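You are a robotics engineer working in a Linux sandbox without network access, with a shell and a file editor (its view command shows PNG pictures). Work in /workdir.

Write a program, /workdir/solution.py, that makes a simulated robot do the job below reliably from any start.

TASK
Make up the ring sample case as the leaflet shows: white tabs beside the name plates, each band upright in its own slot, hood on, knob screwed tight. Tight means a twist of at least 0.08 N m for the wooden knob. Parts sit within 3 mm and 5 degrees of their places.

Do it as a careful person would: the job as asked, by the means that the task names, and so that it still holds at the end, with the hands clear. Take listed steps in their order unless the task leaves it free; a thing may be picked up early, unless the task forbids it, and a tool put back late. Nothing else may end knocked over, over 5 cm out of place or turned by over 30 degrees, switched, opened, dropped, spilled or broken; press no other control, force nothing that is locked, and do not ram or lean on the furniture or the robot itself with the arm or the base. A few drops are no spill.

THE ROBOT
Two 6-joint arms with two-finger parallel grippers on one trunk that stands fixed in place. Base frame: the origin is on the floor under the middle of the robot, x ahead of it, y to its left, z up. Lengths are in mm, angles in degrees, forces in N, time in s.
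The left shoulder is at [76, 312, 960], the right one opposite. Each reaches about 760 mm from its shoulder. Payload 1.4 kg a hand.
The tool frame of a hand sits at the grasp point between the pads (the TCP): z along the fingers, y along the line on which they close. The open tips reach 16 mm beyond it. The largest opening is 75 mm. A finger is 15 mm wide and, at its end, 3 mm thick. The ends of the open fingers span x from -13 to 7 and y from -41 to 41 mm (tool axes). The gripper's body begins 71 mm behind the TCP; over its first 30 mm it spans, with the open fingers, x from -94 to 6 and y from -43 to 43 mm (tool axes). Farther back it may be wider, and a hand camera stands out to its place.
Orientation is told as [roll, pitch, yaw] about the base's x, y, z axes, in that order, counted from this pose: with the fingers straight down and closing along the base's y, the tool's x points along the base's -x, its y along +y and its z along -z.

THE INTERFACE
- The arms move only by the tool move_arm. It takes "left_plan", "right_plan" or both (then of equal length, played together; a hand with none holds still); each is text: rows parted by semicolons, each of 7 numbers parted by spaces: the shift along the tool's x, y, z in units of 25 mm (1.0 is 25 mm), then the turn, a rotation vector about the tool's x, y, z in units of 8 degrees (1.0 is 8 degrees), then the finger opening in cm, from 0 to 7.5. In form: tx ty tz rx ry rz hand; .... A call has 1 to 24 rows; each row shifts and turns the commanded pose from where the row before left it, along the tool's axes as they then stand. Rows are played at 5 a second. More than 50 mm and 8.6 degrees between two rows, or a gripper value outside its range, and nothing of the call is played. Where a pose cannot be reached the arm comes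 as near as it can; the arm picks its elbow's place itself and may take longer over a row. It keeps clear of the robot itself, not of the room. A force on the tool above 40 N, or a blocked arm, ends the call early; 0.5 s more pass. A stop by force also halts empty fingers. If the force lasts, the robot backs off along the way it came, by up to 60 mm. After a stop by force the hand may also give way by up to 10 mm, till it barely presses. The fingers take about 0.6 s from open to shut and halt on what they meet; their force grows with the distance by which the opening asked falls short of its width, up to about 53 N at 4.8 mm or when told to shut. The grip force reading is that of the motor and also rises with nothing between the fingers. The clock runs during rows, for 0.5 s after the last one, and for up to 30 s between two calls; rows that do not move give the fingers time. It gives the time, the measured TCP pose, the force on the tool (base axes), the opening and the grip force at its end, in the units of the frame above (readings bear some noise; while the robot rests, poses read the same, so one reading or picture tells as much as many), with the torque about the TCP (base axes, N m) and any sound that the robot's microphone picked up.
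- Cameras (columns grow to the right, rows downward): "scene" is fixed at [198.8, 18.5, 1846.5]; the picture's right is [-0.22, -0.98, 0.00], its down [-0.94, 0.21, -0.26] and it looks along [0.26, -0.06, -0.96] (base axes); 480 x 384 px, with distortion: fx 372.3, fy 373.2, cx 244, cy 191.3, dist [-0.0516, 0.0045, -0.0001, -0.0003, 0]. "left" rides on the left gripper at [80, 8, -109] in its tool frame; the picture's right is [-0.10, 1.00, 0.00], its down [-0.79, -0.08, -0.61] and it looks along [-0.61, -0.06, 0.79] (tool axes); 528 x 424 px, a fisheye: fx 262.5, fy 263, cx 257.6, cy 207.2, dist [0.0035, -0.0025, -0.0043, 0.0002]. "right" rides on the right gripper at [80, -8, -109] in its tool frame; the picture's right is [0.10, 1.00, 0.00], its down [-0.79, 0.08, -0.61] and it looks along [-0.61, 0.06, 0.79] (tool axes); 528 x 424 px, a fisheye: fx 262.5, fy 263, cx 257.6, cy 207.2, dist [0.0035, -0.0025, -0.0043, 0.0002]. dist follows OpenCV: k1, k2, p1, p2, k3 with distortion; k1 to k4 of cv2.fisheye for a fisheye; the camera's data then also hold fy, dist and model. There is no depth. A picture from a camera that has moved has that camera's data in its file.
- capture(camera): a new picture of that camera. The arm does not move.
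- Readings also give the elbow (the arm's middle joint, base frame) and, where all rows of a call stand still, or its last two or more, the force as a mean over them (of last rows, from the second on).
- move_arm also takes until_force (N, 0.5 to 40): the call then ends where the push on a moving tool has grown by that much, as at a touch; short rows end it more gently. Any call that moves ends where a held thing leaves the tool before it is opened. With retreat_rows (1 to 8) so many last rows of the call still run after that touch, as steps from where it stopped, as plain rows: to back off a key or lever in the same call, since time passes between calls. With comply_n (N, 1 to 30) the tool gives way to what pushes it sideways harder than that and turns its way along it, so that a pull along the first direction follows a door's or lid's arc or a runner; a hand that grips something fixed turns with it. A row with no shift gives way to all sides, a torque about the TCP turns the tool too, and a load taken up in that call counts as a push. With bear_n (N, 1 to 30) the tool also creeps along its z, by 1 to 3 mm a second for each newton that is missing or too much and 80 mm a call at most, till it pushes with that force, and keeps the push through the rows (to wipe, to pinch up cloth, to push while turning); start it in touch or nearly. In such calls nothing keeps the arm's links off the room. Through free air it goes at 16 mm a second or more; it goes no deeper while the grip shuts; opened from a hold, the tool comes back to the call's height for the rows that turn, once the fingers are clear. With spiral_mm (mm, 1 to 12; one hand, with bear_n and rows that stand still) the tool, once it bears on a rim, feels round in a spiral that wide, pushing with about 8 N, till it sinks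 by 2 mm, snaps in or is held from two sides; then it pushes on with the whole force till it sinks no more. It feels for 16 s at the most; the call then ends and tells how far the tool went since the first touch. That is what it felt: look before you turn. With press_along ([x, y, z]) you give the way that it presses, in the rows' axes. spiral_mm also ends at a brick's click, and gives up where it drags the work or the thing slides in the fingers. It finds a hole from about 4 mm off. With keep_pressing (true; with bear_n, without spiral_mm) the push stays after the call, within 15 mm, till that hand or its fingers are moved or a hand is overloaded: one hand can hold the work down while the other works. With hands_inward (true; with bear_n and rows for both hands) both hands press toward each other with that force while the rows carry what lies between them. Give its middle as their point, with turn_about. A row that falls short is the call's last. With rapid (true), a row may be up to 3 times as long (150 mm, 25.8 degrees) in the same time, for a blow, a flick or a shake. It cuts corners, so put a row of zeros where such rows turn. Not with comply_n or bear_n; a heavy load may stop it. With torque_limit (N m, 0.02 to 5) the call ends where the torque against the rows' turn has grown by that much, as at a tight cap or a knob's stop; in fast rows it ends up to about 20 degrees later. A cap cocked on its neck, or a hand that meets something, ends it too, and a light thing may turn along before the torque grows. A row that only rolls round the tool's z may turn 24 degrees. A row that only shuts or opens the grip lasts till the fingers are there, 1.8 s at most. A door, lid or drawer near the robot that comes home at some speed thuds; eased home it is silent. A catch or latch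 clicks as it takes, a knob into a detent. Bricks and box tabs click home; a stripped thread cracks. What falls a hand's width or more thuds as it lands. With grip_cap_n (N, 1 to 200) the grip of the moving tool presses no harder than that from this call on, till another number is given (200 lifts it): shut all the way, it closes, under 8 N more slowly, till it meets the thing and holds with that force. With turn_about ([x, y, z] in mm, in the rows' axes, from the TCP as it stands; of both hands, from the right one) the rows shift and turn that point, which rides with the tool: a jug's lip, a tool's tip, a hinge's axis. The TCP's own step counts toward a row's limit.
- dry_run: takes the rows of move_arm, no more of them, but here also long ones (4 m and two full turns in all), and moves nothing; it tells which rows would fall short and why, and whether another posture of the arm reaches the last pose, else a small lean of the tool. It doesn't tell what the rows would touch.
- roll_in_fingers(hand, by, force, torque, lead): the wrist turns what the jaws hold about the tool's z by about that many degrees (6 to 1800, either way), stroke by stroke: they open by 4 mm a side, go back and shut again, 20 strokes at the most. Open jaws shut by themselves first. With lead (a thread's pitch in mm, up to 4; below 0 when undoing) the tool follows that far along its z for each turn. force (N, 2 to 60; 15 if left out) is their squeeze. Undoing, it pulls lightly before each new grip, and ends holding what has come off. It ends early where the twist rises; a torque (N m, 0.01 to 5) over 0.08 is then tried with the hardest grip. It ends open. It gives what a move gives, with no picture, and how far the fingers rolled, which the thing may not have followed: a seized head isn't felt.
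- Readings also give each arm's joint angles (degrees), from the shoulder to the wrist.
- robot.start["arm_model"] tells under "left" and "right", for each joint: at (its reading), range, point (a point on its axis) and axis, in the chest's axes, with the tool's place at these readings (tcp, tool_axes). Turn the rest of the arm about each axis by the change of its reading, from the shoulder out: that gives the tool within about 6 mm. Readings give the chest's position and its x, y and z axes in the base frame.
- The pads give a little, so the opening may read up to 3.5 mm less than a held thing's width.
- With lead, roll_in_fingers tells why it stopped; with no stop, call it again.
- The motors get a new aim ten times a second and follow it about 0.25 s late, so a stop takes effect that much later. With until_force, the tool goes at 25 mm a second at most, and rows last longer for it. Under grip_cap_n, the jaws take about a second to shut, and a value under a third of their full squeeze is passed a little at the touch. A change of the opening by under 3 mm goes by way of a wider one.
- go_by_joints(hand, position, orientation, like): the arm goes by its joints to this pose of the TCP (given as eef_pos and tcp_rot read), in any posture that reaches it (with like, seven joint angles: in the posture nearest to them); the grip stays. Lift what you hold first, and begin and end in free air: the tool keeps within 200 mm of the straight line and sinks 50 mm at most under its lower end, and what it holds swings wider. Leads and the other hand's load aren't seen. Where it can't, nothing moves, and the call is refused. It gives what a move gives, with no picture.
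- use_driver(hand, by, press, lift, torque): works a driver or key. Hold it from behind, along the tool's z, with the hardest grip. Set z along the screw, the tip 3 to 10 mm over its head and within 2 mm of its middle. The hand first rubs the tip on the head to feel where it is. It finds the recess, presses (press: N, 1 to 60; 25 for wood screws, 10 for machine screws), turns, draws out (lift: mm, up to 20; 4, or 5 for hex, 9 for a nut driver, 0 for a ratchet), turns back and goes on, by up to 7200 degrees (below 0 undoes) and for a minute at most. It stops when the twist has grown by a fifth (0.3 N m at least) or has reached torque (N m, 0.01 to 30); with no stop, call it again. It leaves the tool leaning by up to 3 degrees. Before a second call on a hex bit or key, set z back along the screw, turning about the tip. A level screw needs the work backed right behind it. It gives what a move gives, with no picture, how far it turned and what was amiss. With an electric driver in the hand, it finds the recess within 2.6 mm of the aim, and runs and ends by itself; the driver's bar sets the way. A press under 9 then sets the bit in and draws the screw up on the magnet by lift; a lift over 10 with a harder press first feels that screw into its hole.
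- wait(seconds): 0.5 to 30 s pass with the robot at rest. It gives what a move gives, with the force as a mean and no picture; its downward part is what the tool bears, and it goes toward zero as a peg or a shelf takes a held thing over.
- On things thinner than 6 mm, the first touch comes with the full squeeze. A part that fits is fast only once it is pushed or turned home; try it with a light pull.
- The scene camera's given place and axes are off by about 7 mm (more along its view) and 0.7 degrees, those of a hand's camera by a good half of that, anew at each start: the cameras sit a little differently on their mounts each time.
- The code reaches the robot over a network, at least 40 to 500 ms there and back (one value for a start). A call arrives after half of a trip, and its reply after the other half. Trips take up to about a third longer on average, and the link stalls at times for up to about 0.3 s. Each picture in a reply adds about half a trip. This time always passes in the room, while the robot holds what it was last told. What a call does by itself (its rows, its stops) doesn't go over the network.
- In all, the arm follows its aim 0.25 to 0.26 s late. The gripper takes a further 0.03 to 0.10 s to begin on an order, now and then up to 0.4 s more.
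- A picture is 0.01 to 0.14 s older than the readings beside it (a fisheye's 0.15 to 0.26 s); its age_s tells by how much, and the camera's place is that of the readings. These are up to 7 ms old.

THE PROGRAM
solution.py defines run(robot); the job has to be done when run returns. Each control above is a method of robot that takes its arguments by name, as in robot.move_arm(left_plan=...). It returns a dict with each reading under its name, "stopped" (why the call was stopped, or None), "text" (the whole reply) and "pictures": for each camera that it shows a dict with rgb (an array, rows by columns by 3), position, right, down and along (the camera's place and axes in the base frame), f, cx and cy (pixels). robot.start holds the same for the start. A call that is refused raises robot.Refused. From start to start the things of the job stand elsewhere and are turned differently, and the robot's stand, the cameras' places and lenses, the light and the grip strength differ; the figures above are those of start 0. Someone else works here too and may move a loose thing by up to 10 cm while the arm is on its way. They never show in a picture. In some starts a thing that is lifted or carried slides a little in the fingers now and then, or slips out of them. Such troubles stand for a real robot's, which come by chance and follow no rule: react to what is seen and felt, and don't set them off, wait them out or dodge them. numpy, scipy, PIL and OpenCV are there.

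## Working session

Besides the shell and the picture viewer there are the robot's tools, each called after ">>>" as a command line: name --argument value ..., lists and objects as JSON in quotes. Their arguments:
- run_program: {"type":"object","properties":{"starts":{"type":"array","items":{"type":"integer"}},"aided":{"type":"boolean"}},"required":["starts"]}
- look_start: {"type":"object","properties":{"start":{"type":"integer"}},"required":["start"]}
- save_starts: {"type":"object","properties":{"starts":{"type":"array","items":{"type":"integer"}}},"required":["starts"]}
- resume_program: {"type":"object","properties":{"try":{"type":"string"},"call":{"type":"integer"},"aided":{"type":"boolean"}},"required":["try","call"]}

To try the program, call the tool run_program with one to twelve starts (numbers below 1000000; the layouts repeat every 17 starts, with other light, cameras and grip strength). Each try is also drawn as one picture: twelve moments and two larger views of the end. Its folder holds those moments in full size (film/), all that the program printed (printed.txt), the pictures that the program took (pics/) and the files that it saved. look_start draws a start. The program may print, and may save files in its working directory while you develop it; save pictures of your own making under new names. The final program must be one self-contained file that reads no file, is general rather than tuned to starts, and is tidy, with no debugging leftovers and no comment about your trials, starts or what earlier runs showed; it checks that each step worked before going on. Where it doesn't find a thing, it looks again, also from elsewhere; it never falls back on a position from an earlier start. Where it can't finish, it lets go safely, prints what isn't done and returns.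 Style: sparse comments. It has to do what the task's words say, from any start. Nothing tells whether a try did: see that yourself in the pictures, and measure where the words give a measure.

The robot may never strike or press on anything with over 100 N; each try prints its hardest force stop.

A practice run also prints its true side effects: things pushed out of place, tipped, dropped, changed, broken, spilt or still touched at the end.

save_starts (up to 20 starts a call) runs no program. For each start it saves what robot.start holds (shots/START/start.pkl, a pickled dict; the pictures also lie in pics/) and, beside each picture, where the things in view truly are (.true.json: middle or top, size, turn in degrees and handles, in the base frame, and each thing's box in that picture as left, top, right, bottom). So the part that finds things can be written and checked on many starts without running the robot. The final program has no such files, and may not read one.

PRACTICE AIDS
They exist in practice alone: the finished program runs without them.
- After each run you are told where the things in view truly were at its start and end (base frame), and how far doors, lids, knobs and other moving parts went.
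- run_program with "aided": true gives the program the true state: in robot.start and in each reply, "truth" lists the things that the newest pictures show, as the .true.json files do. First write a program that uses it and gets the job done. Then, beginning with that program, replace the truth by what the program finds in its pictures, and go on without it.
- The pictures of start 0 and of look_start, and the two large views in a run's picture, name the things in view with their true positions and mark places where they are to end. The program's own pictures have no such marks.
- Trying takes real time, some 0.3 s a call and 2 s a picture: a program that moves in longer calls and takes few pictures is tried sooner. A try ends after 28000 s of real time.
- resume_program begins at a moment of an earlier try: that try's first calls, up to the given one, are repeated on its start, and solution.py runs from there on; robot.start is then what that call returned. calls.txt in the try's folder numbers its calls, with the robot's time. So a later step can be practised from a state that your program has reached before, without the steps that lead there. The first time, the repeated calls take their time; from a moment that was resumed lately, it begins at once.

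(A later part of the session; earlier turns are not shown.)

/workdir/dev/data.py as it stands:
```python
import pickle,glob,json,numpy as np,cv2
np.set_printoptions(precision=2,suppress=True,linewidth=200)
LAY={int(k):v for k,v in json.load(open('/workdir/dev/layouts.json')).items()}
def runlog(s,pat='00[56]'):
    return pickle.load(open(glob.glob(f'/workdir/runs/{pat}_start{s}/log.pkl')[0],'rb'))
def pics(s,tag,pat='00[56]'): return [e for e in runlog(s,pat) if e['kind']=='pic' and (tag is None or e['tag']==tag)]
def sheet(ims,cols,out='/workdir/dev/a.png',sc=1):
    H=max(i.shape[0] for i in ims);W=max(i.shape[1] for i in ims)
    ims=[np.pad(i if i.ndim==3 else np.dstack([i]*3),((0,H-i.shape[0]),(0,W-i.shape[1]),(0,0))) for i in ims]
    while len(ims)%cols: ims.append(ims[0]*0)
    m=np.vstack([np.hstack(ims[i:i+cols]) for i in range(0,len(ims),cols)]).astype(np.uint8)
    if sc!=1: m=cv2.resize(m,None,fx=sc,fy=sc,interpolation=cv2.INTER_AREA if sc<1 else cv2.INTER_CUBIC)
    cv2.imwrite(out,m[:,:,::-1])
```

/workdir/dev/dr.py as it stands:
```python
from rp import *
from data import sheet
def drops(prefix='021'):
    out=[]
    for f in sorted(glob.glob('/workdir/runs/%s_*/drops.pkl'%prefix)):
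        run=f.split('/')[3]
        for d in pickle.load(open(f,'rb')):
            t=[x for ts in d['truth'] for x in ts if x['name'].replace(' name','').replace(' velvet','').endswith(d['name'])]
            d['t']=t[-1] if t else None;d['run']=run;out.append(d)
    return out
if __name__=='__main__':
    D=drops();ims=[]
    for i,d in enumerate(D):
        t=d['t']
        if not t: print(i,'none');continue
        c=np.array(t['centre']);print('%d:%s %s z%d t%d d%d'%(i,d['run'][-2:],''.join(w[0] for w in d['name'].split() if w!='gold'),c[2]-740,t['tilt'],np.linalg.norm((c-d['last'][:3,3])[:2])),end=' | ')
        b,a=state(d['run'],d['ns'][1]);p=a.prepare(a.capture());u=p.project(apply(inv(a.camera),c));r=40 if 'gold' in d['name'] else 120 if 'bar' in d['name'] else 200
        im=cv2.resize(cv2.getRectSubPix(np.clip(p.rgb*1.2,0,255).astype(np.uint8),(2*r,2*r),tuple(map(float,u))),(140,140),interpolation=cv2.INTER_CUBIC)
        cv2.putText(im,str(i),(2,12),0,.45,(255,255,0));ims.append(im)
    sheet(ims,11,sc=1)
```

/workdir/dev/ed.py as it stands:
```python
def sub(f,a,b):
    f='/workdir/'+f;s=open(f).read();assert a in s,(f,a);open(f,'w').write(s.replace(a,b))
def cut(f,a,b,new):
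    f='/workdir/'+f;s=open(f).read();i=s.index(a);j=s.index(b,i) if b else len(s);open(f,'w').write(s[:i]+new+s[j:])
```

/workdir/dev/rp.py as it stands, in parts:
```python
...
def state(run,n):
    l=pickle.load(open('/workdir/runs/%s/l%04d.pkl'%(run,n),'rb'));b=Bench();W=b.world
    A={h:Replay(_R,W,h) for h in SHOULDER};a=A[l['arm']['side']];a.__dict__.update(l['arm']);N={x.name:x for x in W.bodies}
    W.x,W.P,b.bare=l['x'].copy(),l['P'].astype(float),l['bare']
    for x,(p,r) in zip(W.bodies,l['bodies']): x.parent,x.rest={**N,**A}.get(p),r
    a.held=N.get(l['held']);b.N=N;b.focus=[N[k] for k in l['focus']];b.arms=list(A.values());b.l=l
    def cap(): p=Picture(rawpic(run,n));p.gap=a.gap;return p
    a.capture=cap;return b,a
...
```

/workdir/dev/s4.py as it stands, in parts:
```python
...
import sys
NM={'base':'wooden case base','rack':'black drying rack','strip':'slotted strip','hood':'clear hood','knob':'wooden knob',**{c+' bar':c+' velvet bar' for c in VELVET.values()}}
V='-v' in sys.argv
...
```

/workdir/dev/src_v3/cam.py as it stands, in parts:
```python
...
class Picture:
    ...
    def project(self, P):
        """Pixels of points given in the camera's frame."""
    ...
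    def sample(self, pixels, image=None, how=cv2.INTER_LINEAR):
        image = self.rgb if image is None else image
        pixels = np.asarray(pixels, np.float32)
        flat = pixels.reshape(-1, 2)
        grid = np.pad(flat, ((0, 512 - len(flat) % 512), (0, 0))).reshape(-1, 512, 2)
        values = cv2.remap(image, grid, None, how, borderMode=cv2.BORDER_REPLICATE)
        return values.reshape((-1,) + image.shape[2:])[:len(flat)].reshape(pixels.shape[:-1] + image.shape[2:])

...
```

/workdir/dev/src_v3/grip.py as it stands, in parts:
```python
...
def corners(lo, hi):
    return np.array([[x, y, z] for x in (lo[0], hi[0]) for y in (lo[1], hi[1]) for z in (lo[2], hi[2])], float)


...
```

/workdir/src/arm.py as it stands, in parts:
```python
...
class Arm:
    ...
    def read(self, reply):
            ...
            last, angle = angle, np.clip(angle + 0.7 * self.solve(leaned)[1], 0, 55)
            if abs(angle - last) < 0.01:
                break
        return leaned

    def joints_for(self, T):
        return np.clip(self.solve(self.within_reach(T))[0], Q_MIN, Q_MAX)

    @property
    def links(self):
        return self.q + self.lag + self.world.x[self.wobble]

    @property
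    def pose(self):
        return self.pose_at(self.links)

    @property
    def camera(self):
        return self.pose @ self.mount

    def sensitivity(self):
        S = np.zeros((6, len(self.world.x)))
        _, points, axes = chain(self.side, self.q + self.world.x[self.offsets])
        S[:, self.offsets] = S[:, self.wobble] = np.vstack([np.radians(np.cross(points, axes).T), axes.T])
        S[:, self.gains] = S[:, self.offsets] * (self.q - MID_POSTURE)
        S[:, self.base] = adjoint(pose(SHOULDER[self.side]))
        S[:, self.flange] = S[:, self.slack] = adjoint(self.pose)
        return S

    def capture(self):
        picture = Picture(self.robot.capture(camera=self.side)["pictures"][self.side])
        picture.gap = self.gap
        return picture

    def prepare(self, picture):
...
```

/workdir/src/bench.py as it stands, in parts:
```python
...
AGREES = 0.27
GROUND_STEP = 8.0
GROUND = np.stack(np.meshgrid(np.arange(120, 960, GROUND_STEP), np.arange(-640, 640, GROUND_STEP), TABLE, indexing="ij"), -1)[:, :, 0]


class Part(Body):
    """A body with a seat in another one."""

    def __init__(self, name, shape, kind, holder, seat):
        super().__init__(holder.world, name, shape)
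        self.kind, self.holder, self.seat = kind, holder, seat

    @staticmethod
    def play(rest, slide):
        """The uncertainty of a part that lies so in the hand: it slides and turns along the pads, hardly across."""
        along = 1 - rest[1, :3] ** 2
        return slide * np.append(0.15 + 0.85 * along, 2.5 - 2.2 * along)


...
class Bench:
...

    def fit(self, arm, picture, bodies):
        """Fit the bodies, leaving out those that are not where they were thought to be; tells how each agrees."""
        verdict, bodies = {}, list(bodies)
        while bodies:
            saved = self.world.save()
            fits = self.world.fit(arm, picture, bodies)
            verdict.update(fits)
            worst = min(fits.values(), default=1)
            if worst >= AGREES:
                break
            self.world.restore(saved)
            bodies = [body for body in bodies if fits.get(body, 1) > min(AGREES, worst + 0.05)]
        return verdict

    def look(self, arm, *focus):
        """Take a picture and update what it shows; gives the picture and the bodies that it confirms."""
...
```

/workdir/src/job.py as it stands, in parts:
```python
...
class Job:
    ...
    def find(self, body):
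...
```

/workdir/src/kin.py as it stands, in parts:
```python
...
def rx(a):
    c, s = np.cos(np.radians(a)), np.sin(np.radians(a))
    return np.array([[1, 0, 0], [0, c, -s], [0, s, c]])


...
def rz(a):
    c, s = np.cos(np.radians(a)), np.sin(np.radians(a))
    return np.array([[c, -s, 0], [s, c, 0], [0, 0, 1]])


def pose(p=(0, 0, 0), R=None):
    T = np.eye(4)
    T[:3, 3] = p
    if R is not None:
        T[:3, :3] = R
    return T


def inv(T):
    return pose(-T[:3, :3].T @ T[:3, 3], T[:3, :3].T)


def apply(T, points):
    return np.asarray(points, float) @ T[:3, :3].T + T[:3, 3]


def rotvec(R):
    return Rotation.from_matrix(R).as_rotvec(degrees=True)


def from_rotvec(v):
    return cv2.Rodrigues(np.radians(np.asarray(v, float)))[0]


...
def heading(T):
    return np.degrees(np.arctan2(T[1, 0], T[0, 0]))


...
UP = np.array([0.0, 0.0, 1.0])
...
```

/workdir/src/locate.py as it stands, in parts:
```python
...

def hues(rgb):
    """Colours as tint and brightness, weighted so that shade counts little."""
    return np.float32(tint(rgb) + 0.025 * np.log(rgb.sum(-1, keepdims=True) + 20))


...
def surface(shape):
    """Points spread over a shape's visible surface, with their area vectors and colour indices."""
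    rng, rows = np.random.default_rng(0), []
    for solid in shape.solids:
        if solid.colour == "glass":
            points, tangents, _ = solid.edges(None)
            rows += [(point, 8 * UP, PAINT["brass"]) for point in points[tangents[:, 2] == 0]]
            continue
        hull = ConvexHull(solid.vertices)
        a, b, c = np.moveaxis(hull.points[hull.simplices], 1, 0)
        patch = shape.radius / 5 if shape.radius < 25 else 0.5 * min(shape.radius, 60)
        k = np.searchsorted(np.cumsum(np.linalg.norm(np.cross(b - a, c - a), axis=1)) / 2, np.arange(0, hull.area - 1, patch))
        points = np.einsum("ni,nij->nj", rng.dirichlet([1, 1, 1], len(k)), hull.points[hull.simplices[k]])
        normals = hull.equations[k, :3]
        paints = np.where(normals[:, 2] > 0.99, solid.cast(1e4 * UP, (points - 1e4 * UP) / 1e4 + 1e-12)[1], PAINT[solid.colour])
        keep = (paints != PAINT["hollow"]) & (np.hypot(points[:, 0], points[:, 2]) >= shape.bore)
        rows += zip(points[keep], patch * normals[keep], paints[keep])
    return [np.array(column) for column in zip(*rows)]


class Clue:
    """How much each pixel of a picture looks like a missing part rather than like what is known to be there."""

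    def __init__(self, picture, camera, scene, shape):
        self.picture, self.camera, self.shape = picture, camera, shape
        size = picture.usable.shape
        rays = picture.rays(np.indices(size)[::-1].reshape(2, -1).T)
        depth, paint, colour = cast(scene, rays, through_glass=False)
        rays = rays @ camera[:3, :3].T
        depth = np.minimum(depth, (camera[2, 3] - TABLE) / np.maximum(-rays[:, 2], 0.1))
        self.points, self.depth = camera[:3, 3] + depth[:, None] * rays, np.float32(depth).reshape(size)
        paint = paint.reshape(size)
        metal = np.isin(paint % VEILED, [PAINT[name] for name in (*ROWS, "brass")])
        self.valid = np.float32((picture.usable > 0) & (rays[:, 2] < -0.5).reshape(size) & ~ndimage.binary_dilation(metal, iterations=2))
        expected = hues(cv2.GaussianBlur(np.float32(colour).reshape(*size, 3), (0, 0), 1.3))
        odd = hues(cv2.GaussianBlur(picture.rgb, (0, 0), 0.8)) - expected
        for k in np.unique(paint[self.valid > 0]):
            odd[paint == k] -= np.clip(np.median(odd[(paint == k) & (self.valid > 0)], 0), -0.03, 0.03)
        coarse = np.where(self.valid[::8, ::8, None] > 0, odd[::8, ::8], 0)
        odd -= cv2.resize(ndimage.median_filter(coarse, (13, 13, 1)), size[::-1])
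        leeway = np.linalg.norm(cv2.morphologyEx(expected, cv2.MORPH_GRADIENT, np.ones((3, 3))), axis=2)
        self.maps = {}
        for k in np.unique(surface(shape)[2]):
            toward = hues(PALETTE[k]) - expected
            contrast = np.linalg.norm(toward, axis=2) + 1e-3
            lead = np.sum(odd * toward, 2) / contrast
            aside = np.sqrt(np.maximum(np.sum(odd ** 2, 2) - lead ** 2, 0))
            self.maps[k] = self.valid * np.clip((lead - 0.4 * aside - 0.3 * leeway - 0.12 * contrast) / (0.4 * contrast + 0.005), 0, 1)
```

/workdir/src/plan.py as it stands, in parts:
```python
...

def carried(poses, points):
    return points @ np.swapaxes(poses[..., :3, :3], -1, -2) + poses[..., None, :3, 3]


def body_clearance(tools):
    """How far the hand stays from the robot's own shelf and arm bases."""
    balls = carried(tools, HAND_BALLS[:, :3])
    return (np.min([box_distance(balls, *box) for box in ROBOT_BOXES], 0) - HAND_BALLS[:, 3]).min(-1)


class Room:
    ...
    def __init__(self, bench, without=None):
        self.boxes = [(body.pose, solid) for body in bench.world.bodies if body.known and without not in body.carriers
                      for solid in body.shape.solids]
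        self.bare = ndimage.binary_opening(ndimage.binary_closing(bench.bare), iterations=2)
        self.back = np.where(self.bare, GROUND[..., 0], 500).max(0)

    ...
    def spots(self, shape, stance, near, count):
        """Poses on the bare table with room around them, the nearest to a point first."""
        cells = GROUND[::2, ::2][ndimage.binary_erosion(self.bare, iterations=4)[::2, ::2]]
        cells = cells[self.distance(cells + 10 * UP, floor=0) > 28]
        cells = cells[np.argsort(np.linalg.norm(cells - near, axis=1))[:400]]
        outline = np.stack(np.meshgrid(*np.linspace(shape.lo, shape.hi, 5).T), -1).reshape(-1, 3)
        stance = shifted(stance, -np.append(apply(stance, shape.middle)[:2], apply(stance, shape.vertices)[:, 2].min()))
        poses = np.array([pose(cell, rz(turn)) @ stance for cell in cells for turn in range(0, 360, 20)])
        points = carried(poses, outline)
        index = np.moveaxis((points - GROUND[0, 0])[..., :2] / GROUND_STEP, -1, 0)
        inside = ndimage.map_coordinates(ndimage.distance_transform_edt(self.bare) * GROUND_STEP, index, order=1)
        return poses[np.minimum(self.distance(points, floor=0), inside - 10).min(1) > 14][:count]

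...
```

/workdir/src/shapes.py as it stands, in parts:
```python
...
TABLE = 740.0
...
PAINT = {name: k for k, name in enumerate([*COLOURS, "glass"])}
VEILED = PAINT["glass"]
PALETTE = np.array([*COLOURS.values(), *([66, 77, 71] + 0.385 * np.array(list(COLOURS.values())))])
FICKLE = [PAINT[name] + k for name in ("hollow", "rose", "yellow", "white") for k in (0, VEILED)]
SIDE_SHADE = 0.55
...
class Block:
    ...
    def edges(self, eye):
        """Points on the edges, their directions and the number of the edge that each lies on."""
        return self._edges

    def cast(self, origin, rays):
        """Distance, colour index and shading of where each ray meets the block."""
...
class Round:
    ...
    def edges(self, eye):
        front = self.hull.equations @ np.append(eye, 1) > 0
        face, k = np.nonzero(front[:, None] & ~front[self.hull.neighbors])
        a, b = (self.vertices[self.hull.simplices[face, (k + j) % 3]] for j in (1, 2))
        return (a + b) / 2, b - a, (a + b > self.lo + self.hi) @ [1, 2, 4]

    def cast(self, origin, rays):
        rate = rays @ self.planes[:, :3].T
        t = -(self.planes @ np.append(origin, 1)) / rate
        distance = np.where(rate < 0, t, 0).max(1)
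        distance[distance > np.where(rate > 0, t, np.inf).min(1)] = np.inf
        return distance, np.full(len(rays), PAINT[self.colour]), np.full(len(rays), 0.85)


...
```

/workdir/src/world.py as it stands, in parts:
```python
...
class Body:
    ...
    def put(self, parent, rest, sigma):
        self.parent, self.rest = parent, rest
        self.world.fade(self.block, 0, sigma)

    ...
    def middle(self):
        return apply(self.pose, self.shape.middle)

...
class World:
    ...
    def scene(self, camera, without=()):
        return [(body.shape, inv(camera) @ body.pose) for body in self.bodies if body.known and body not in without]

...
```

View /workdir/dev/a.png

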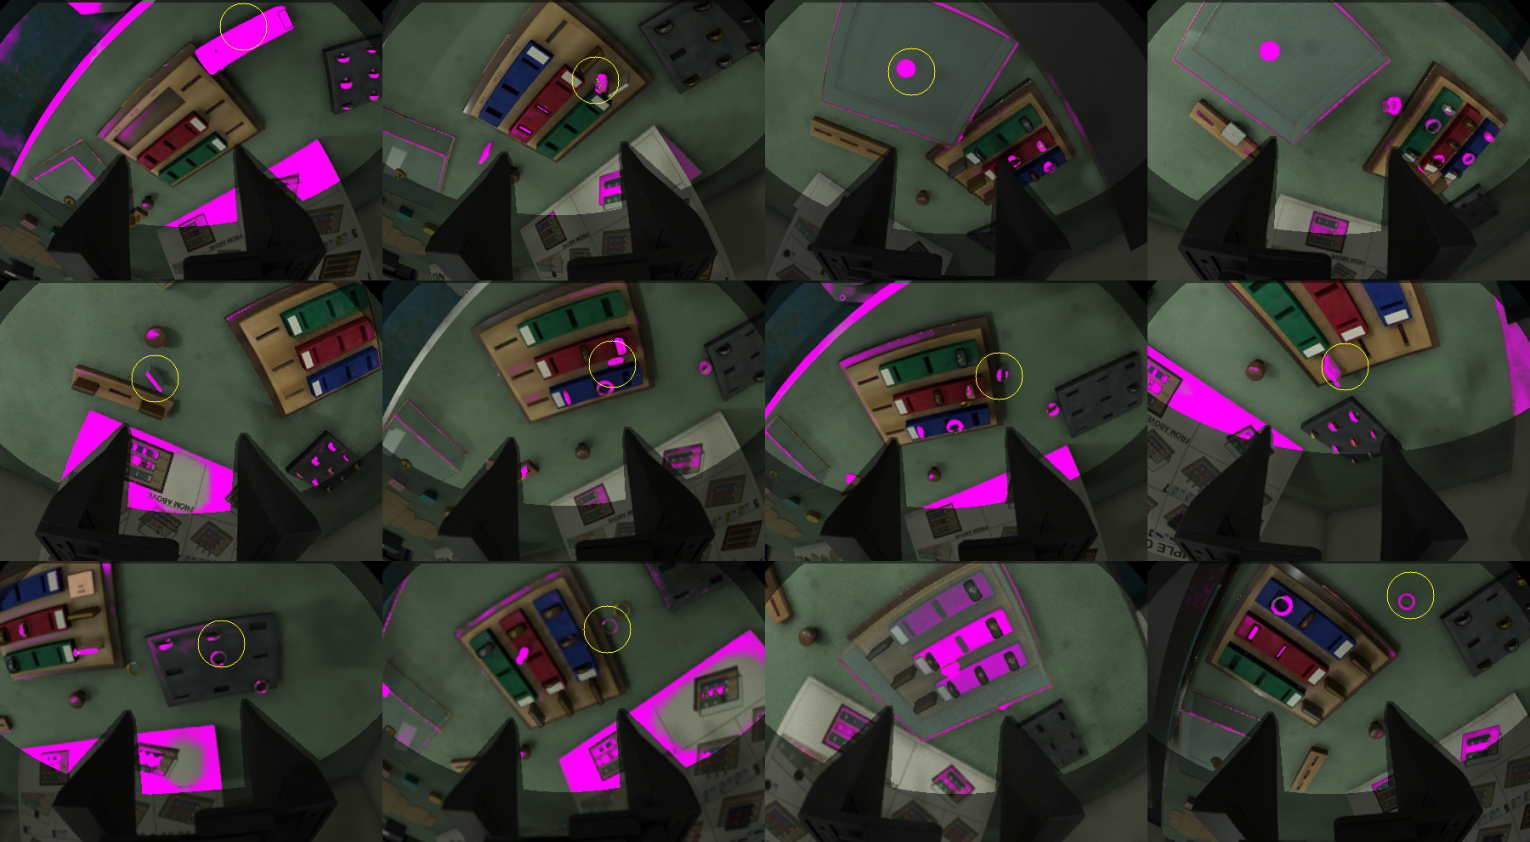

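```bash
cd /workdir/dev && python - <<'E'
from ed import *
cut('src/locate.py','class Clue','','''def resemblance(seen, colour, paint, valid, wanted):
    """How far each pixel departs from its expected colour toward a wanted one, from 0 to 1."""
    expected = hues(cv2.GaussianBlur(np.float32(colour).reshape(seen.shape), (0, 0), 1.3))
    odd = seen - expected
    for k in np.unique(paint[valid]):
        odd[paint == k] -= np.clip(np.median(odd[(paint == k) & valid], 0), -0.03, 0.03)
    odd -= cv2.resize(ndimage.median_filter((odd * valid[..., None])[::8, ::8], (13, 13, 1)), paint.shape[::-1])
    leeway = np.linalg.norm(cv2.morphologyEx(expected, cv2.MORPH_GRADIENT, np.ones((3, 3))), axis=2)
    toward = hues(wanted) - expected
    contrast = np.linalg.norm(toward, axis=2) + 1e-3
    lead = np.sum(odd * toward, 2) / contrast
    aside = np.sqrt(np.maximum(np.sum(odd ** 2, 2) - lead ** 2, 0))
    return valid * np.clip((lead - 0.4 * aside - 0.3 * leeway - 0.12 * contrast) / (0.5 * contrast + 0.005), 0, 1)


class Clue:
    """Where a picture looks like a missing part rather than like what is known to be there."""

    def __init__(self, picture, camera, scene, shape, bare):
        self.picture, self.camera, self.shape = picture, camera, shape
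        size = picture.usable.shape
        rays = picture.rays(np.indices(size)[::-1].reshape(2, -1).T)
        depth, paint, colour = cast(scene, rays, through_glass=False)
        self.rays = rays @ camera[:3, :3].T
        depth = np.minimum(depth, (camera[2, 3] - TABLE) / np.maximum(-self.rays[:, 2], 0.1))
        self.points = camera[:3, 3] + depth[:, None] * self.rays
        valid = ((self.rays[:, 2] < -0.5) & (on_ground(bare, self.points) > 0.5)).reshape(size) & (picture.usable > 0)
        valid &= ~ndimage.binary_dilation(np.isin(paint, FICKLE).reshape(size), iterations=2)
        seen, self.paints = hues(cv2.GaussianBlur(picture.rgb, (0, 0), 0.8)), np.unique(surface(shape)[2])
        grounds = [colour, PALETTE[paint % VEILED + VEILED]][:1 + (shape.colour == "glass")]
        maps = [np.min([resemblance(seen, ground, paint.reshape(size), valid, PALETTE[k]) for ground in grounds], 0) for k in self.paints]
        self.maps = np.float32(np.dstack(maps + [valid, depth.reshape(size)]))

    def support(self, poses, blur=0.3):
        """For each pose, the area in mm2 that speaks for it, and the area that would if it showed clearly."""
        points, areas, paints = surface(self.shape)
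        P = carried(inv(self.camera) @ poses, points)
        distance = np.linalg.norm(P, axis=-1)
        maps = self.picture.sample(self.picture.project(P), cv2.GaussianBlur(self.maps, (0, 0), blur))
        areas = areas @ np.swapaxes(poses[:, :3, :3], 1, 2)
        facing = np.maximum(-np.sum(areas @ self.camera[:3, :3] * P, -1) / distance, 0) * (distance < maps[..., -1] + 2)
        like = maps[:, np.arange(len(paints)), np.searchsorted(self.paints, paints)]
        telling = facing * maps[..., -2] * np.clip(2 * areas[..., 2] / np.linalg.norm(areas, axis=-1), 0.5, 1)
        return np.sum(facing * like, 1), np.sum(telling, 1)


def best_pose(clues, relief, last, centre, span):
    """The pose of a part that most agrees with the clues, by random search; also how clearly it shows."""
    rng, shape, count = np.random.default_rng(0), clues[0].shape, 3000
    points, areas, paints = surface(shape)

    def jitter(poses, shift, turn):
        n = len(poses)
        scale = rng.uniform(0.2, 1, (n, 1))
        turns = rng.normal(0, turn, (n, 3)) * scale * np.where(rng.random((n, 1)) < 0.5, UP, 1)
        moved = poses.copy()
        moved[:, :3, :3] = Rotation.from_rotvec(turns, degrees=True).as_matrix() @ poses[:, :3, :3]
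        moved[:, :3, 3] += rng.normal(0, shift, (n, 3)) * scale + (poses - moved)[:, :3, :3] @ shape.middle
        return moved

    def gap(poses):
        P = carried(poses, points[::3])
        return (P[..., 2] - relief(P)).min(1), P[..., 2].min(1) - TABLE

    def merit(poses, blur):
        (found, sought), (afloat, height) = np.mean([clue.support(poses, blur) for clue in clues], 0), gap(poses)
        askew = np.sqrt(1.001 - np.max(poses[:, 2, :3] ** 2, axis=1))
        doubt = 0.04 * np.maximum(afloat - 1, 0) + 0.02 * np.clip(-afloat - 1, 0, 3) + 0.05 * np.maximum(-height, 0)
        return (found - 0.38 * sought) * np.exp(-doubt - 0.5 * np.minimum(askew, 0.15))

    if shape.radius > 40:
        stances = [pose(R=rz(heading(last) + turn)) for turn in rng.normal(0, 3000 / shape.radius, 200)]
    else:
        stances = [pose(R=rz(turn) @ R) for turn in range(0, 360, 10) for R in (rx(0), rx(0), rx(90), rx(50), rx(180))]
    poses = np.array(stances)[rng.integers(len(stances), size=count)]
    weights = np.hstack([clue.maps[..., 0].ravel() ** 2 * (np.linalg.norm((clue.points - centre)[:, :2], axis=1) < span) for clue in clues])
    which, pixel = np.divmod(rng.choice(len(weights), count, p=(weights + 1e-12) / np.sum(weights + 1e-12)), len(clues[0].rays))
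    spots, rays = np.array([(clues[i].points[k], clues[i].rays[k]) for i, k in zip(which, pixel)]).transpose(1, 0, 2)
    anchors = points[np.argmax(rng.random((count, len(points))) * (poses[:, 2, :3] @ areas.T > 0.1), axis=1)]
    poses[:, :3, 3] = spots - np.einsum("nij,nj->ni", poses[:, :3, :3], anchors)
    poses[:, :3, 3] -= rays / rays[:, 2:] * (gap(poses)[0] + rng.choice([0, 0, 9], count))[:, None]
    for stage in range(14):
        fine = 0.87 ** stage
        poses = poses[np.argsort(-merit(poses, 3 * fine ** 1.3))[:int(150 * fine ** 1.5)]]
        poses = np.vstack([poses, jitter(poses[rng.integers(len(poses), size=500)], 4 * fine, 100 * fine / shape.radius ** 0.5)])
    best = poses[np.argmax(merit(poses, 0.3))]
    found, sought = np.mean([clue.support(best[None]) for clue in clues], 0)[:, 0]
    return best, found / (sought + 0.02 * np.linalg.norm(areas, axis=1).sum())
''')
sub('src/locate.py','''def hues(rgb)''','''GROUND_STEP = 8.0
GROUND = np.stack(np.meshgrid(np.arange(120, 960, GROUND_STEP), np.arange(-640, 640, GROUND_STEP), TABLE, indexing="ij"), -1)[:, :, 0]


def on_ground(values, points, step=GROUND_STEP):
    """What a map of the table holds under the points."""
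    return ndimage.map_coordinates(np.float32(values), np.moveaxis((points - GROUND[0, 0])[..., :2] / step, -1, 0), order=1, mode="nearest")


def hues(rgb)''')
cut('src/bench.py','GROUND_STEP =','\n\nclass Part','')
cut('src/plan.py','def carried','def body_clearance','')
sub('src/kin.py','def rotvec','''def carried(poses, points):
    return points @ np.swapaxes(poses[..., :3, :3], -1, -2) + poses[..., None, :3, 3]


def rotvec''')
sub('src/plan.py','''        index = np.moveaxis((points - GROUND[0, 0])[..., :2] / GROUND_STEP, -1, 0)
        inside = ndimage.map_coordinates(ndimage.distance_transform_edt(self.bare) * GROUND_STEP, index, order=1)
''','''        inside = on_ground(ndimage.distance_transform_edt(self.bare) * GROUND_STEP, points)
''')
sub('src/plan.py','ndimage.binary_opening(ndimage.binary_closing(bench.bare), iterations=2)','bench.table')
sub('src/bench.py','''    def fit(self, arm''','''    @property
    def table(self):
        return ndimage.binary_opening(ndimage.binary_closing(self.bare), iterations=2)

    def relief(self):
        """A function that gives the height of the table and the known things under points."""
        grid = np.stack(np.meshgrid(*map(np.arange, GROUND[0, 0, :2], GROUND[-1, -1, :2]), TABLE + 20, indexing="ij"), -1)[:, :, 0]
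        eye = pose([450, 0, 1e5])
        rays = (grid - eye[:3, 3]).reshape(-1, 3)
        rays /= np.linalg.norm(rays, axis=1, keepdims=True)
        heights = np.maximum(eye[2, 3] + cast(self.world.scene(eye), rays, False)[0] * rays[:, 2], TABLE).reshape(grid.shape[:2])
        heights = np.float32(ndimage.minimum_filter(heights, 3))
        return lambda points: on_ground(heights, points, 1.0)

    def clue(self, arm, part):
        picture, _ = self.look(arm)
        return Clue(picture, arm.camera, self.world.scene(arm.camera, [part]), part.shape, ndimage.binary_fill_holes(self.table))

    def fit(self, arm''')
E
cat >> dr.py <<'E'
def tname(x): return x['name'].replace(' name','').replace(' velvet','').replace('clear ','').replace('wooden ','').replace('case ','').replace('black drying ','').replace('slotted ','')
def true_pose(b,T,t):
    c=np.array(t['centre'],float);A=[(np.array(T[x.name]['centre']),x) for x in (b.case,b.rack,b.strip) if x.name in T and x.known]
    if A:
        ct,x=min(A,key=lambda v:np.linalg.norm(v[0]-c)-v[1].shape.radius);dy=(heading(x.pose)-T[x.name]['yaw']+90)%180-90
        c[:2]=(x.middle+rz(dy)@(c-ct))[:2]
    P=b.N[tname(t)];tilt=t['tilt']-90 if 'band' in t['name'] else t['tilt']
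    R=rz(t['yaw'])@rx(tilt);return pose(c-R@P.shape.middle,R)
def dstate(d,v):
    b,a=state(d['run'],d['ns'][v]);T={tname(x):x for e in drops() if e['run']==d['run'] and e['ns'][0]<=d['ns'][0] for ts in e['truth'] for x in ts}
    for n,t in T.items():
        x=b.N.get(n)
        if x and n!=d['name'] and isinstance(x,Part) and (not x.known or np.linalg.norm(x.middle-apply(true_pose(b,T,t),x.shape.middle))>6): x.put(None,true_pose(b,T,t),[.1]*6)
    return b,a,T
E
python - <<'E'
s=open('dr.py').read();i=s.index("if __name__");j=s.index('def tname');open('dr.py','w').write(s[:i].replace('def drops','@cache\ndef drops')+s[j:])
E
cat > d2.py <<'E'
from dr import *
from multiprocessing import Pool
D=drops()
def one(i):
    d=D[i];t0=time.time();cl=[]
    for v in range(4):
        b,a,T=dstate(d,v);x=b.N[d['name']];cl.append(b.clue(a,x))
    rel=b.relief();P0,q0=best_pose(cl[:1],rel,d['last'],d['last'][:3,3],230);c0=apply(P0,x.shape.middle)
    ct=apply(true_pose(b,T,d['t']),x.shape.middle) if d['t'] else c0
    P,q=best_pose(cl[1:],rel,d['last'],ct,x.shape.radius+15);c=apply(P,x.shape.middle)
    tilt=np.degrees(np.arccos(abs(P[2,1]) if 'band' in x.name else P[2,2]))
    s='%d %s q%.2f e%.0f q%.2f %s t%.0f/%s'%(i,''.join(w[0] for w in d['name'].split() if w!='gold'),q0,np.linalg.norm(c0-ct),q,' '.join('%.0f'%v for v in c-ct),tilt,d['t'] and d['t']['tilt'])
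    C=cl[2];p=C.picture;u=p.project(apply(inv(C.camera),c));r=36 if x.shape.radius<30 else 120 if 'bar' in d['name'] else 230
    im=cv2.resize(cv2.getRectSubPix(np.clip(p.rgb*1.2,0,255).astype(np.uint8),(2*r,2*r),tuple(map(float,u))),(126,126),interpolation=cv2.INTER_CUBIC)
    so=x.shape.solids[0];V=so.edges(None)[0] if isinstance(so,Block) else np.vstack([so.vertices[:36:2],so.vertices[-36::2]])
    for w in (p.project(apply(inv(C.camera)@P,V))-u)*63/r+63: cv2.circle(im,(int(w[0]),int(w[1])),0,(0,255,255),-1)
    cv2.putText(im,str(i),(2,12),0,.45,(255,255,0));return s,im,time.time()-t0,P
if __name__=='__main__':
    I=list(map(int,sys.argv[1:])) or range(len(D))
    R=Pool(2).map(one,I);print(' | '.join(r[0] for r in R).replace('0.','.').replace('-0','0'),R[0][2]);sheet([r[1] for r in R],12,sc=1 if len(R)>8 else 1.5)
    if len(R)>60: pickle.dump([r[3] for r in R],open('located.pkl','wb'))
E
OMP_NUM_THREADS=1 timeout 570 python d2.py
```

```text
0 bb q.97 e6 q.90 0 1 0 t5/6 | 1 wp q1.69 e119 q.79 1 1 -2 t179/19 | 2 rp q1.09 e3 q.96 1 -1 -1 t178/90 | 3 wrb q.63 e12 q.65 1 -1 -10 t90/90 | 4 mrb q.74 e2 q.69 0 -3 0 t90/90 | 5 nrb q.71 e3 q.80 -2 2 0 t1/0 | 6 wyb q1.12 e2 q1.04 0 -1 1 t1/0 | 7 myb q.77 e1 q.85 0 1 0 t0/0 | 8 mwb q1.18 e134 q.82 0 -2 2 t90/90 | 9 nwb q1.25 e134 q.66 -1 0 1 t71/112 | 10 h q.51 e0 q.00 -204 -2 -10 t4/None | 11 wrb q.80 e7 q.86 0 0 0 t38/0 | 12 nrb q.00 e356 q.59 1 0 0 t2/180 | 13 wyb q.00 e197 q.62 0 -2 1 t88/90 | 14 myb q.82 e7 q.87 0 0 0 t21/0 | 15 nyb q.91 e1 q.91 -1 -1 2 t1/0 | 16 mwb q.78 e168 q.46 6 -4 -11 t15/180 | 17 h q.00 e201 q.45 2 -2 -2 t0/0 | 18 k q.76 e0 q.76 -2 1 0 t178/None | 19 gb q.84 e3 q.85 -1 1 0 t0/0 | 20 rp q.92 e2 q1.03 0 -1 1 t179/0 | 21 bb q.93 e2 q.82 -1 1 0 t0/0 | 22 wp q1.50 e5 q.91 3 -2 -1 t90/90 | 23 yp q1.38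 e18 q.91 1 1 -1 t90/90 | 24 wrb q.68 e3 q.62 0 2 3 t88/90 | 25 mrb q.92 e7 q.92 1 1 0 t27/0 | 26 wwb q.96 e112 q.67 0 0 3 t89/90 | 27 mwb q1.00 e142 q.92 -2 0 0 t17/180 | 28 h q.53 e0 q.00 -139 -56 -5 t8/None | 29 bb q.93 e2 q.89 -1 2 0 t0/0 | 30 wp q1.46 e206 q.47 6 0 3 t14/0 | 31 rp q.94 e3 q.94 3 0 0 t90/90 | 32 wrb q.74 e1 q.65 1 0 0 t90/90 | 33 mrb q.73 e8 q.81 0 3 0 t0/0 | 34 nrb q.00 e233 q.74 1 1 0 t90/90 | 35 nyb q.87 e3 q.89 0 2 0 t90/90 | 36 wwb q.57 e47 q.66 0 1 4 t85/90 | 37 h q.44 e2 q.49 2 -1 -1 t0/0 | 38 k q.95 e0 q.91 -3 -1 0 t0/None | 39 bb q.95 e8 q.90 1 2 -1 t6/6 | 40 bb q.92 e5 q.87 1 0 -1 t3/4 | 41 gb q.89 e3 q.88 2 1 -1 t0/0 | 42 wp q.84 e4 q.74 -1 0 7 t0/0 | 43 yp q1.23 e3 q1.13 1 0 -1 t176/0 | 44 rp q.94 e0 q.94 0 0 0 t90/90 | 45 wrb q.93 e2 q.91 2 1 -1 t90/90 | 46 mrb q.91 e3 q.93 0 0 -1 t23/0 | 47 nrb q.30 e213 q.78 0 1 3 t85/90 | 48 wyb q.00 e125 q.66 1 0 4 t84/90 | 49 nyb q.89 e3 q.78 0 1 0 t49/136 | 50 mwb q1.06 e182 q.57 1 0 0 t47/43 | 51 h q.52 e0 q.06 55 -181 -11 t6/None | 52 h q.00 e0 q.00 -41 25 -3 t35/None | 53 wp q.80 e2 q.61 0 0 1 t178/0 | 54 rp q.84 e12 q.72 1 -2 2 t156/90 | 55 mrb q.96 e2 q1.00 1 0 0 t15/0 | 56 nrb q.75 e7 q.94 0 1 2 t83/81 | 57 myb q.00 e212 q.73 -1 -1 4 t85/90 | 58 nyb q.28 e13 q.71 0 0 1 t0/180 | 59 mwb q.71 e14 q.62 1 -1 -2 t89/90 | 60 nwb q.63 e183 q.57 -1 0 -3 t28/180 | 61 h q.35 e0 q.00 -36 -126 -5 t32/None | 62 myb q.72 e2 q.86 2 2 0 t0/0 | 63 mwb q.97 e2 q.98 0 -1 -1 t90/90 | 64 nwb q1.10 e148 q.58 1 1 1 t1/180 | 65 h q.00 e0 q.00 8 8 -7 t3/None | 66 mrb q.71 e7 q.89 2 1 -1 t1/180 | 67 nrb q.80 e14 q.71 -1 -5 -15 t53/90 | 68 myb q.97 e3 q.95 0 1 0 t1/0 | 69 nyb q.80 e4 q.83 1 -1 0 t14/180 | 70 h q.00 e0 q.00 -111 -125 15 t7/None 7.931307315826416
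```

View /workdir/dev/a.png

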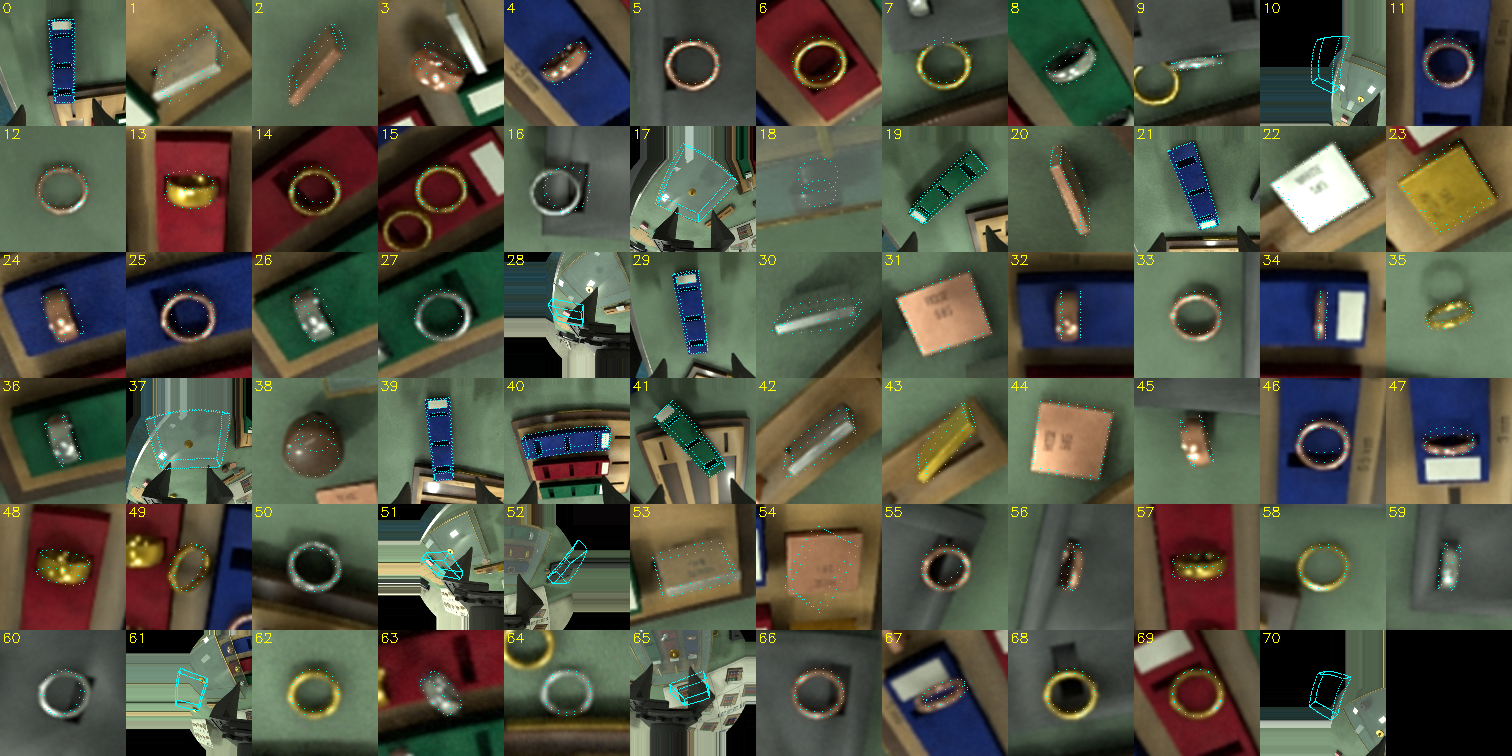

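```bash
cd /workdir/dev && python - <<'E'
from ed import *
sub('src/locate.py','''        rows += zip(points[keep], patch * normals[keep], paints[keep])
''','''        rows += zip(points[keep], patch * normals[keep], paints[keep])
        if shape.bore:
            wall = np.abs(normals[:, 1]) < 0.9
            rows += zip(points[wall] * [0.85, 1, 0.85], -0.8 * patch * normals[wall] * [1, 0, 1], paints[wall])
''')
sub('src/locate.py','patch = shape.radius / 5 if','patch = shape.radius / 4.5 if')
sub('src/locate.py','np.isin(paint, FICKLE).reshape(size), iterations=2)','np.isin(paint % VEILED, SHINY).reshape(size), iterations=2)')
sub('src/shapes.py','''FICKLE = [PAINT[name] + k for name in ("hollow", "rose", "yellow", "white") for k in (0, VEILED)]''','''SHINY = [PAINT[metal] for metal in ("rose", "yellow", "white")]''')
sub('src/find.py','np.isin(paint, FICKLE)','np.isin(paint % VEILED, SHINY + [PAINT["hollow"]])')
sub('src/locate.py','''        maps = [np.min([resemblance(seen, ground, paint.reshape(size), valid, PALETTE[k]) for ground in grounds], 0) for k in self.paints]
''','''        maps = [np.min([resemblance(seen, ground, paint.reshape(size), valid, PALETTE[k]) for ground in grounds], 0)
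                * np.clip(6 * picture.rgb.sum(2) / PALETTE[k].sum() - 1, 0, 1) for k in self.paints]
''')
cut('src/locate.py','        areas = areas @ np.swapaxes','def best_pose','''        sight = -P / distance[..., None] @ (self.camera[:3, :3].T @ poses[:, :3, :3])
        facing = np.maximum(np.sum(areas * sight, -1), 0) * (distance < maps[..., -1] + 2)
        if self.shape.bore:
            chord = -2 * np.sum((points * sight)[..., ::2], -1) / np.sum(sight[..., ::2] ** 2, -1)
            facing *= (chord < 2) | (np.abs(points[:, 1] + chord * sight[..., 1]) > self.shape.hi[1])
        like = maps[:, np.arange(len(paints)), np.searchsorted(self.paints, paints)]
        telling = np.clip(2 * poses[:, 2, :3] @ areas.T / np.linalg.norm(areas, axis=1), 0.6, 1)
        return np.sum(facing * like, 1), np.sum(facing * maps[..., -2] * telling, 1)


''')
cut('src/locate.py','    def gap(poses)','    if shape.radius > 40','''    def gaps(poses):
        """The least height above what lies below: of the whole part, and of its worst supported half."""
        P = carried(poses, feet)
        height = P[..., 2] - relief(P)
        along = (P - carried(poses, shape.middle[None])) @ np.array([rz(a)[0] for a in range(0, 360, 45)]).T
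        return height.min(1), np.max(np.min(height[..., None] + 3 * np.maximum(-along, 0), 1), 1)

    def merit(poses, blur):
        (found, sought), (least, afloat) = np.mean([clue.support(poses, blur) for clue in clues], 0), gaps(poses)
        askew = np.sqrt(1.001 - np.max(poses[:, 2, :3] ** 2, axis=1))
        doubt = (np.maximum(afloat, 0) + np.maximum(-least, 0)) / (12 + 12 * blur) + 0.5 * np.minimum(askew, 0.15)
        return found * np.exp(-doubt) - 0.4 * sought / (1 + 0.7 * blur)

''')
sub('src/locate.py','''    points, areas, paints = surface(shape)

''','''    points, areas, _ = surface(shape)
    feet = np.vstack([points[::4], shape.vertices[::1 + len(shape.vertices) // 60], shape.vertices[:8]])

''')
sub('src/locate.py','(gap(poses)[0]','(gaps(poses)[0]')
sub('src/bench.py','''        heights = np.float32(ndimage.minimum_filter(heights, 3))
''','''        for store in self.stores:
            for slot in store.slots if store.body.known else []:
                T, shape = store.body.pose @ slot, store.parts[0].shape
                outline = np.int32(apply(T, corners(shape.lo, shape.hi)) - GROUND[0, 0] + 0.5)[:, [1, 0]]
                cv2.fillConvexPoly(heights, cv2.convexHull(outline.copy()), T[2, 3] + shape.lo[2])
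        heights = np.float32(ndimage.minimum_filter(heights, 3))
''')
sub('src/bench.py','ndimage.binary_fill_holes(self.table))','\n                    ndimage.binary_erosion(ndimage.binary_fill_holes(self.table), iterations=2))')
sub('dev/d2.py',"print(' | '.join(r[0] for r in R)","print(' | '.join(r[0] for r in R if r[0])")
sub('dev/d2.py',"    C=cl[2]","    if d['t'] and np.linalg.norm(c0-ct)<20 and np.abs(c-ct).max()<3.2 and abs(min(tilt,180-tilt)-min(d['t']['tilt'],180-d['t']['tilt']))<7 and min(q0,q)>.45: s=''\n    C=cl[2]")
E
OMP_NUM_THREADS=1 timeout 570 python d2.py
```

```text
1 wp q1.28 e119 q.64 1 1 4 t0/19 | 2 rp q.98 e5 q.88 2 -2 -1 t178/90 | 8 mwb q1.02 e133 q.58 1 -2 0 t89/90 | 9 nwb q1.07 e132 q.46 -1 3 0 t90/112 | 10 h q.51 e0 q.40 0 1 0 t0/None | 16 mwb q.63 e161 q.36 2 1 1 t0/180 | 17 h q.42 e2 q.47 2 -3 -1 t0/0 | 18 k q.77 e0 q.74 -1 -1 0 t180/None | 19 gb q.84 e1 q.80 -1 1 0 tnan/0 | 25 mrb q.83 e1 q.83 1 0 0 tnan/0 | 28 h q.52 e0 q.00 -142 -60 -11 t3/None | 30 wp q.40 e9 q.41 3 1 0 t179/0 | 38 k q.94 e0 q.89 -4 -2 0 t0/None | 39 bb q.88 e2 q.73 -1 14 -6 t0/6 | 40 bb q.84 e4 q.75 0 1 4 t0/4 | 50 mwb q.50 e201 q.42 2 0 -1 t37/43 | 51 h q.52 e0 q.43 -2 1 0 t0/None | 52 h q.00 e0 q.02 -30 0 -2 t0/None | 56 nrb q.70 e2 q.81 2 1 0 t90/81 | 58 nyb q.39 e1 q.71 1 0 0 t0/180 | 60 nwb q.56 e180 q.45 0 1 1 t0/180 | 61 h q.19 e0 q.28 -135 122 2 t0/None | 64 nwb q.42 e154 q.57 1 1 1 t0/180 | 65 h q.00 e0 q.02 10 22 8 t0/None | 70 h q.00 e0 q.19 -112 142 2 t0/None 8.055830955505371/workdir/dev/d2.py:11: RuntimeWarning: invalid value encountered in arccos
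  tilt=np.degrees(np.arccos(abs(P[2,1]) if 'band' in x.name else P[2,2]))
```

```bash
cd /workdir/dev && cat > d1.py <<'E'
from dr import *
D=drops();ims=[];t0=time.time()
for s in sys.argv[1:]:
    i,v=map(int,(s+':0').split(':')[:2])
    d=D[i];b,a,T=dstate(d,v);x=b.N[d['name']]
    C=b.clue(a,x);p=C.picture;E=C.maps[...,0]
    im=np.clip(p.rgb*(.4+.45*C.maps[...,-2:-1]),0,255);im=im*(1-E[...,None])+E[...,None]*[255,0,255]
    if d['t']: u=p.project(apply(inv(a.camera)@true_pose(b,T,d['t']),x.shape.middle));cv2.circle(im,(int(u[0]),int(u[1])),28,(255,255,0))
    ims.append(im[:330,40:490])
sheet(ims,4,sc=.8)
E
OMP_NUM_THREADS=1 python d1.py 1 16 50 60 64 28:2 52 61 65 65:1 70 70:2
```

```text
(no output)
```

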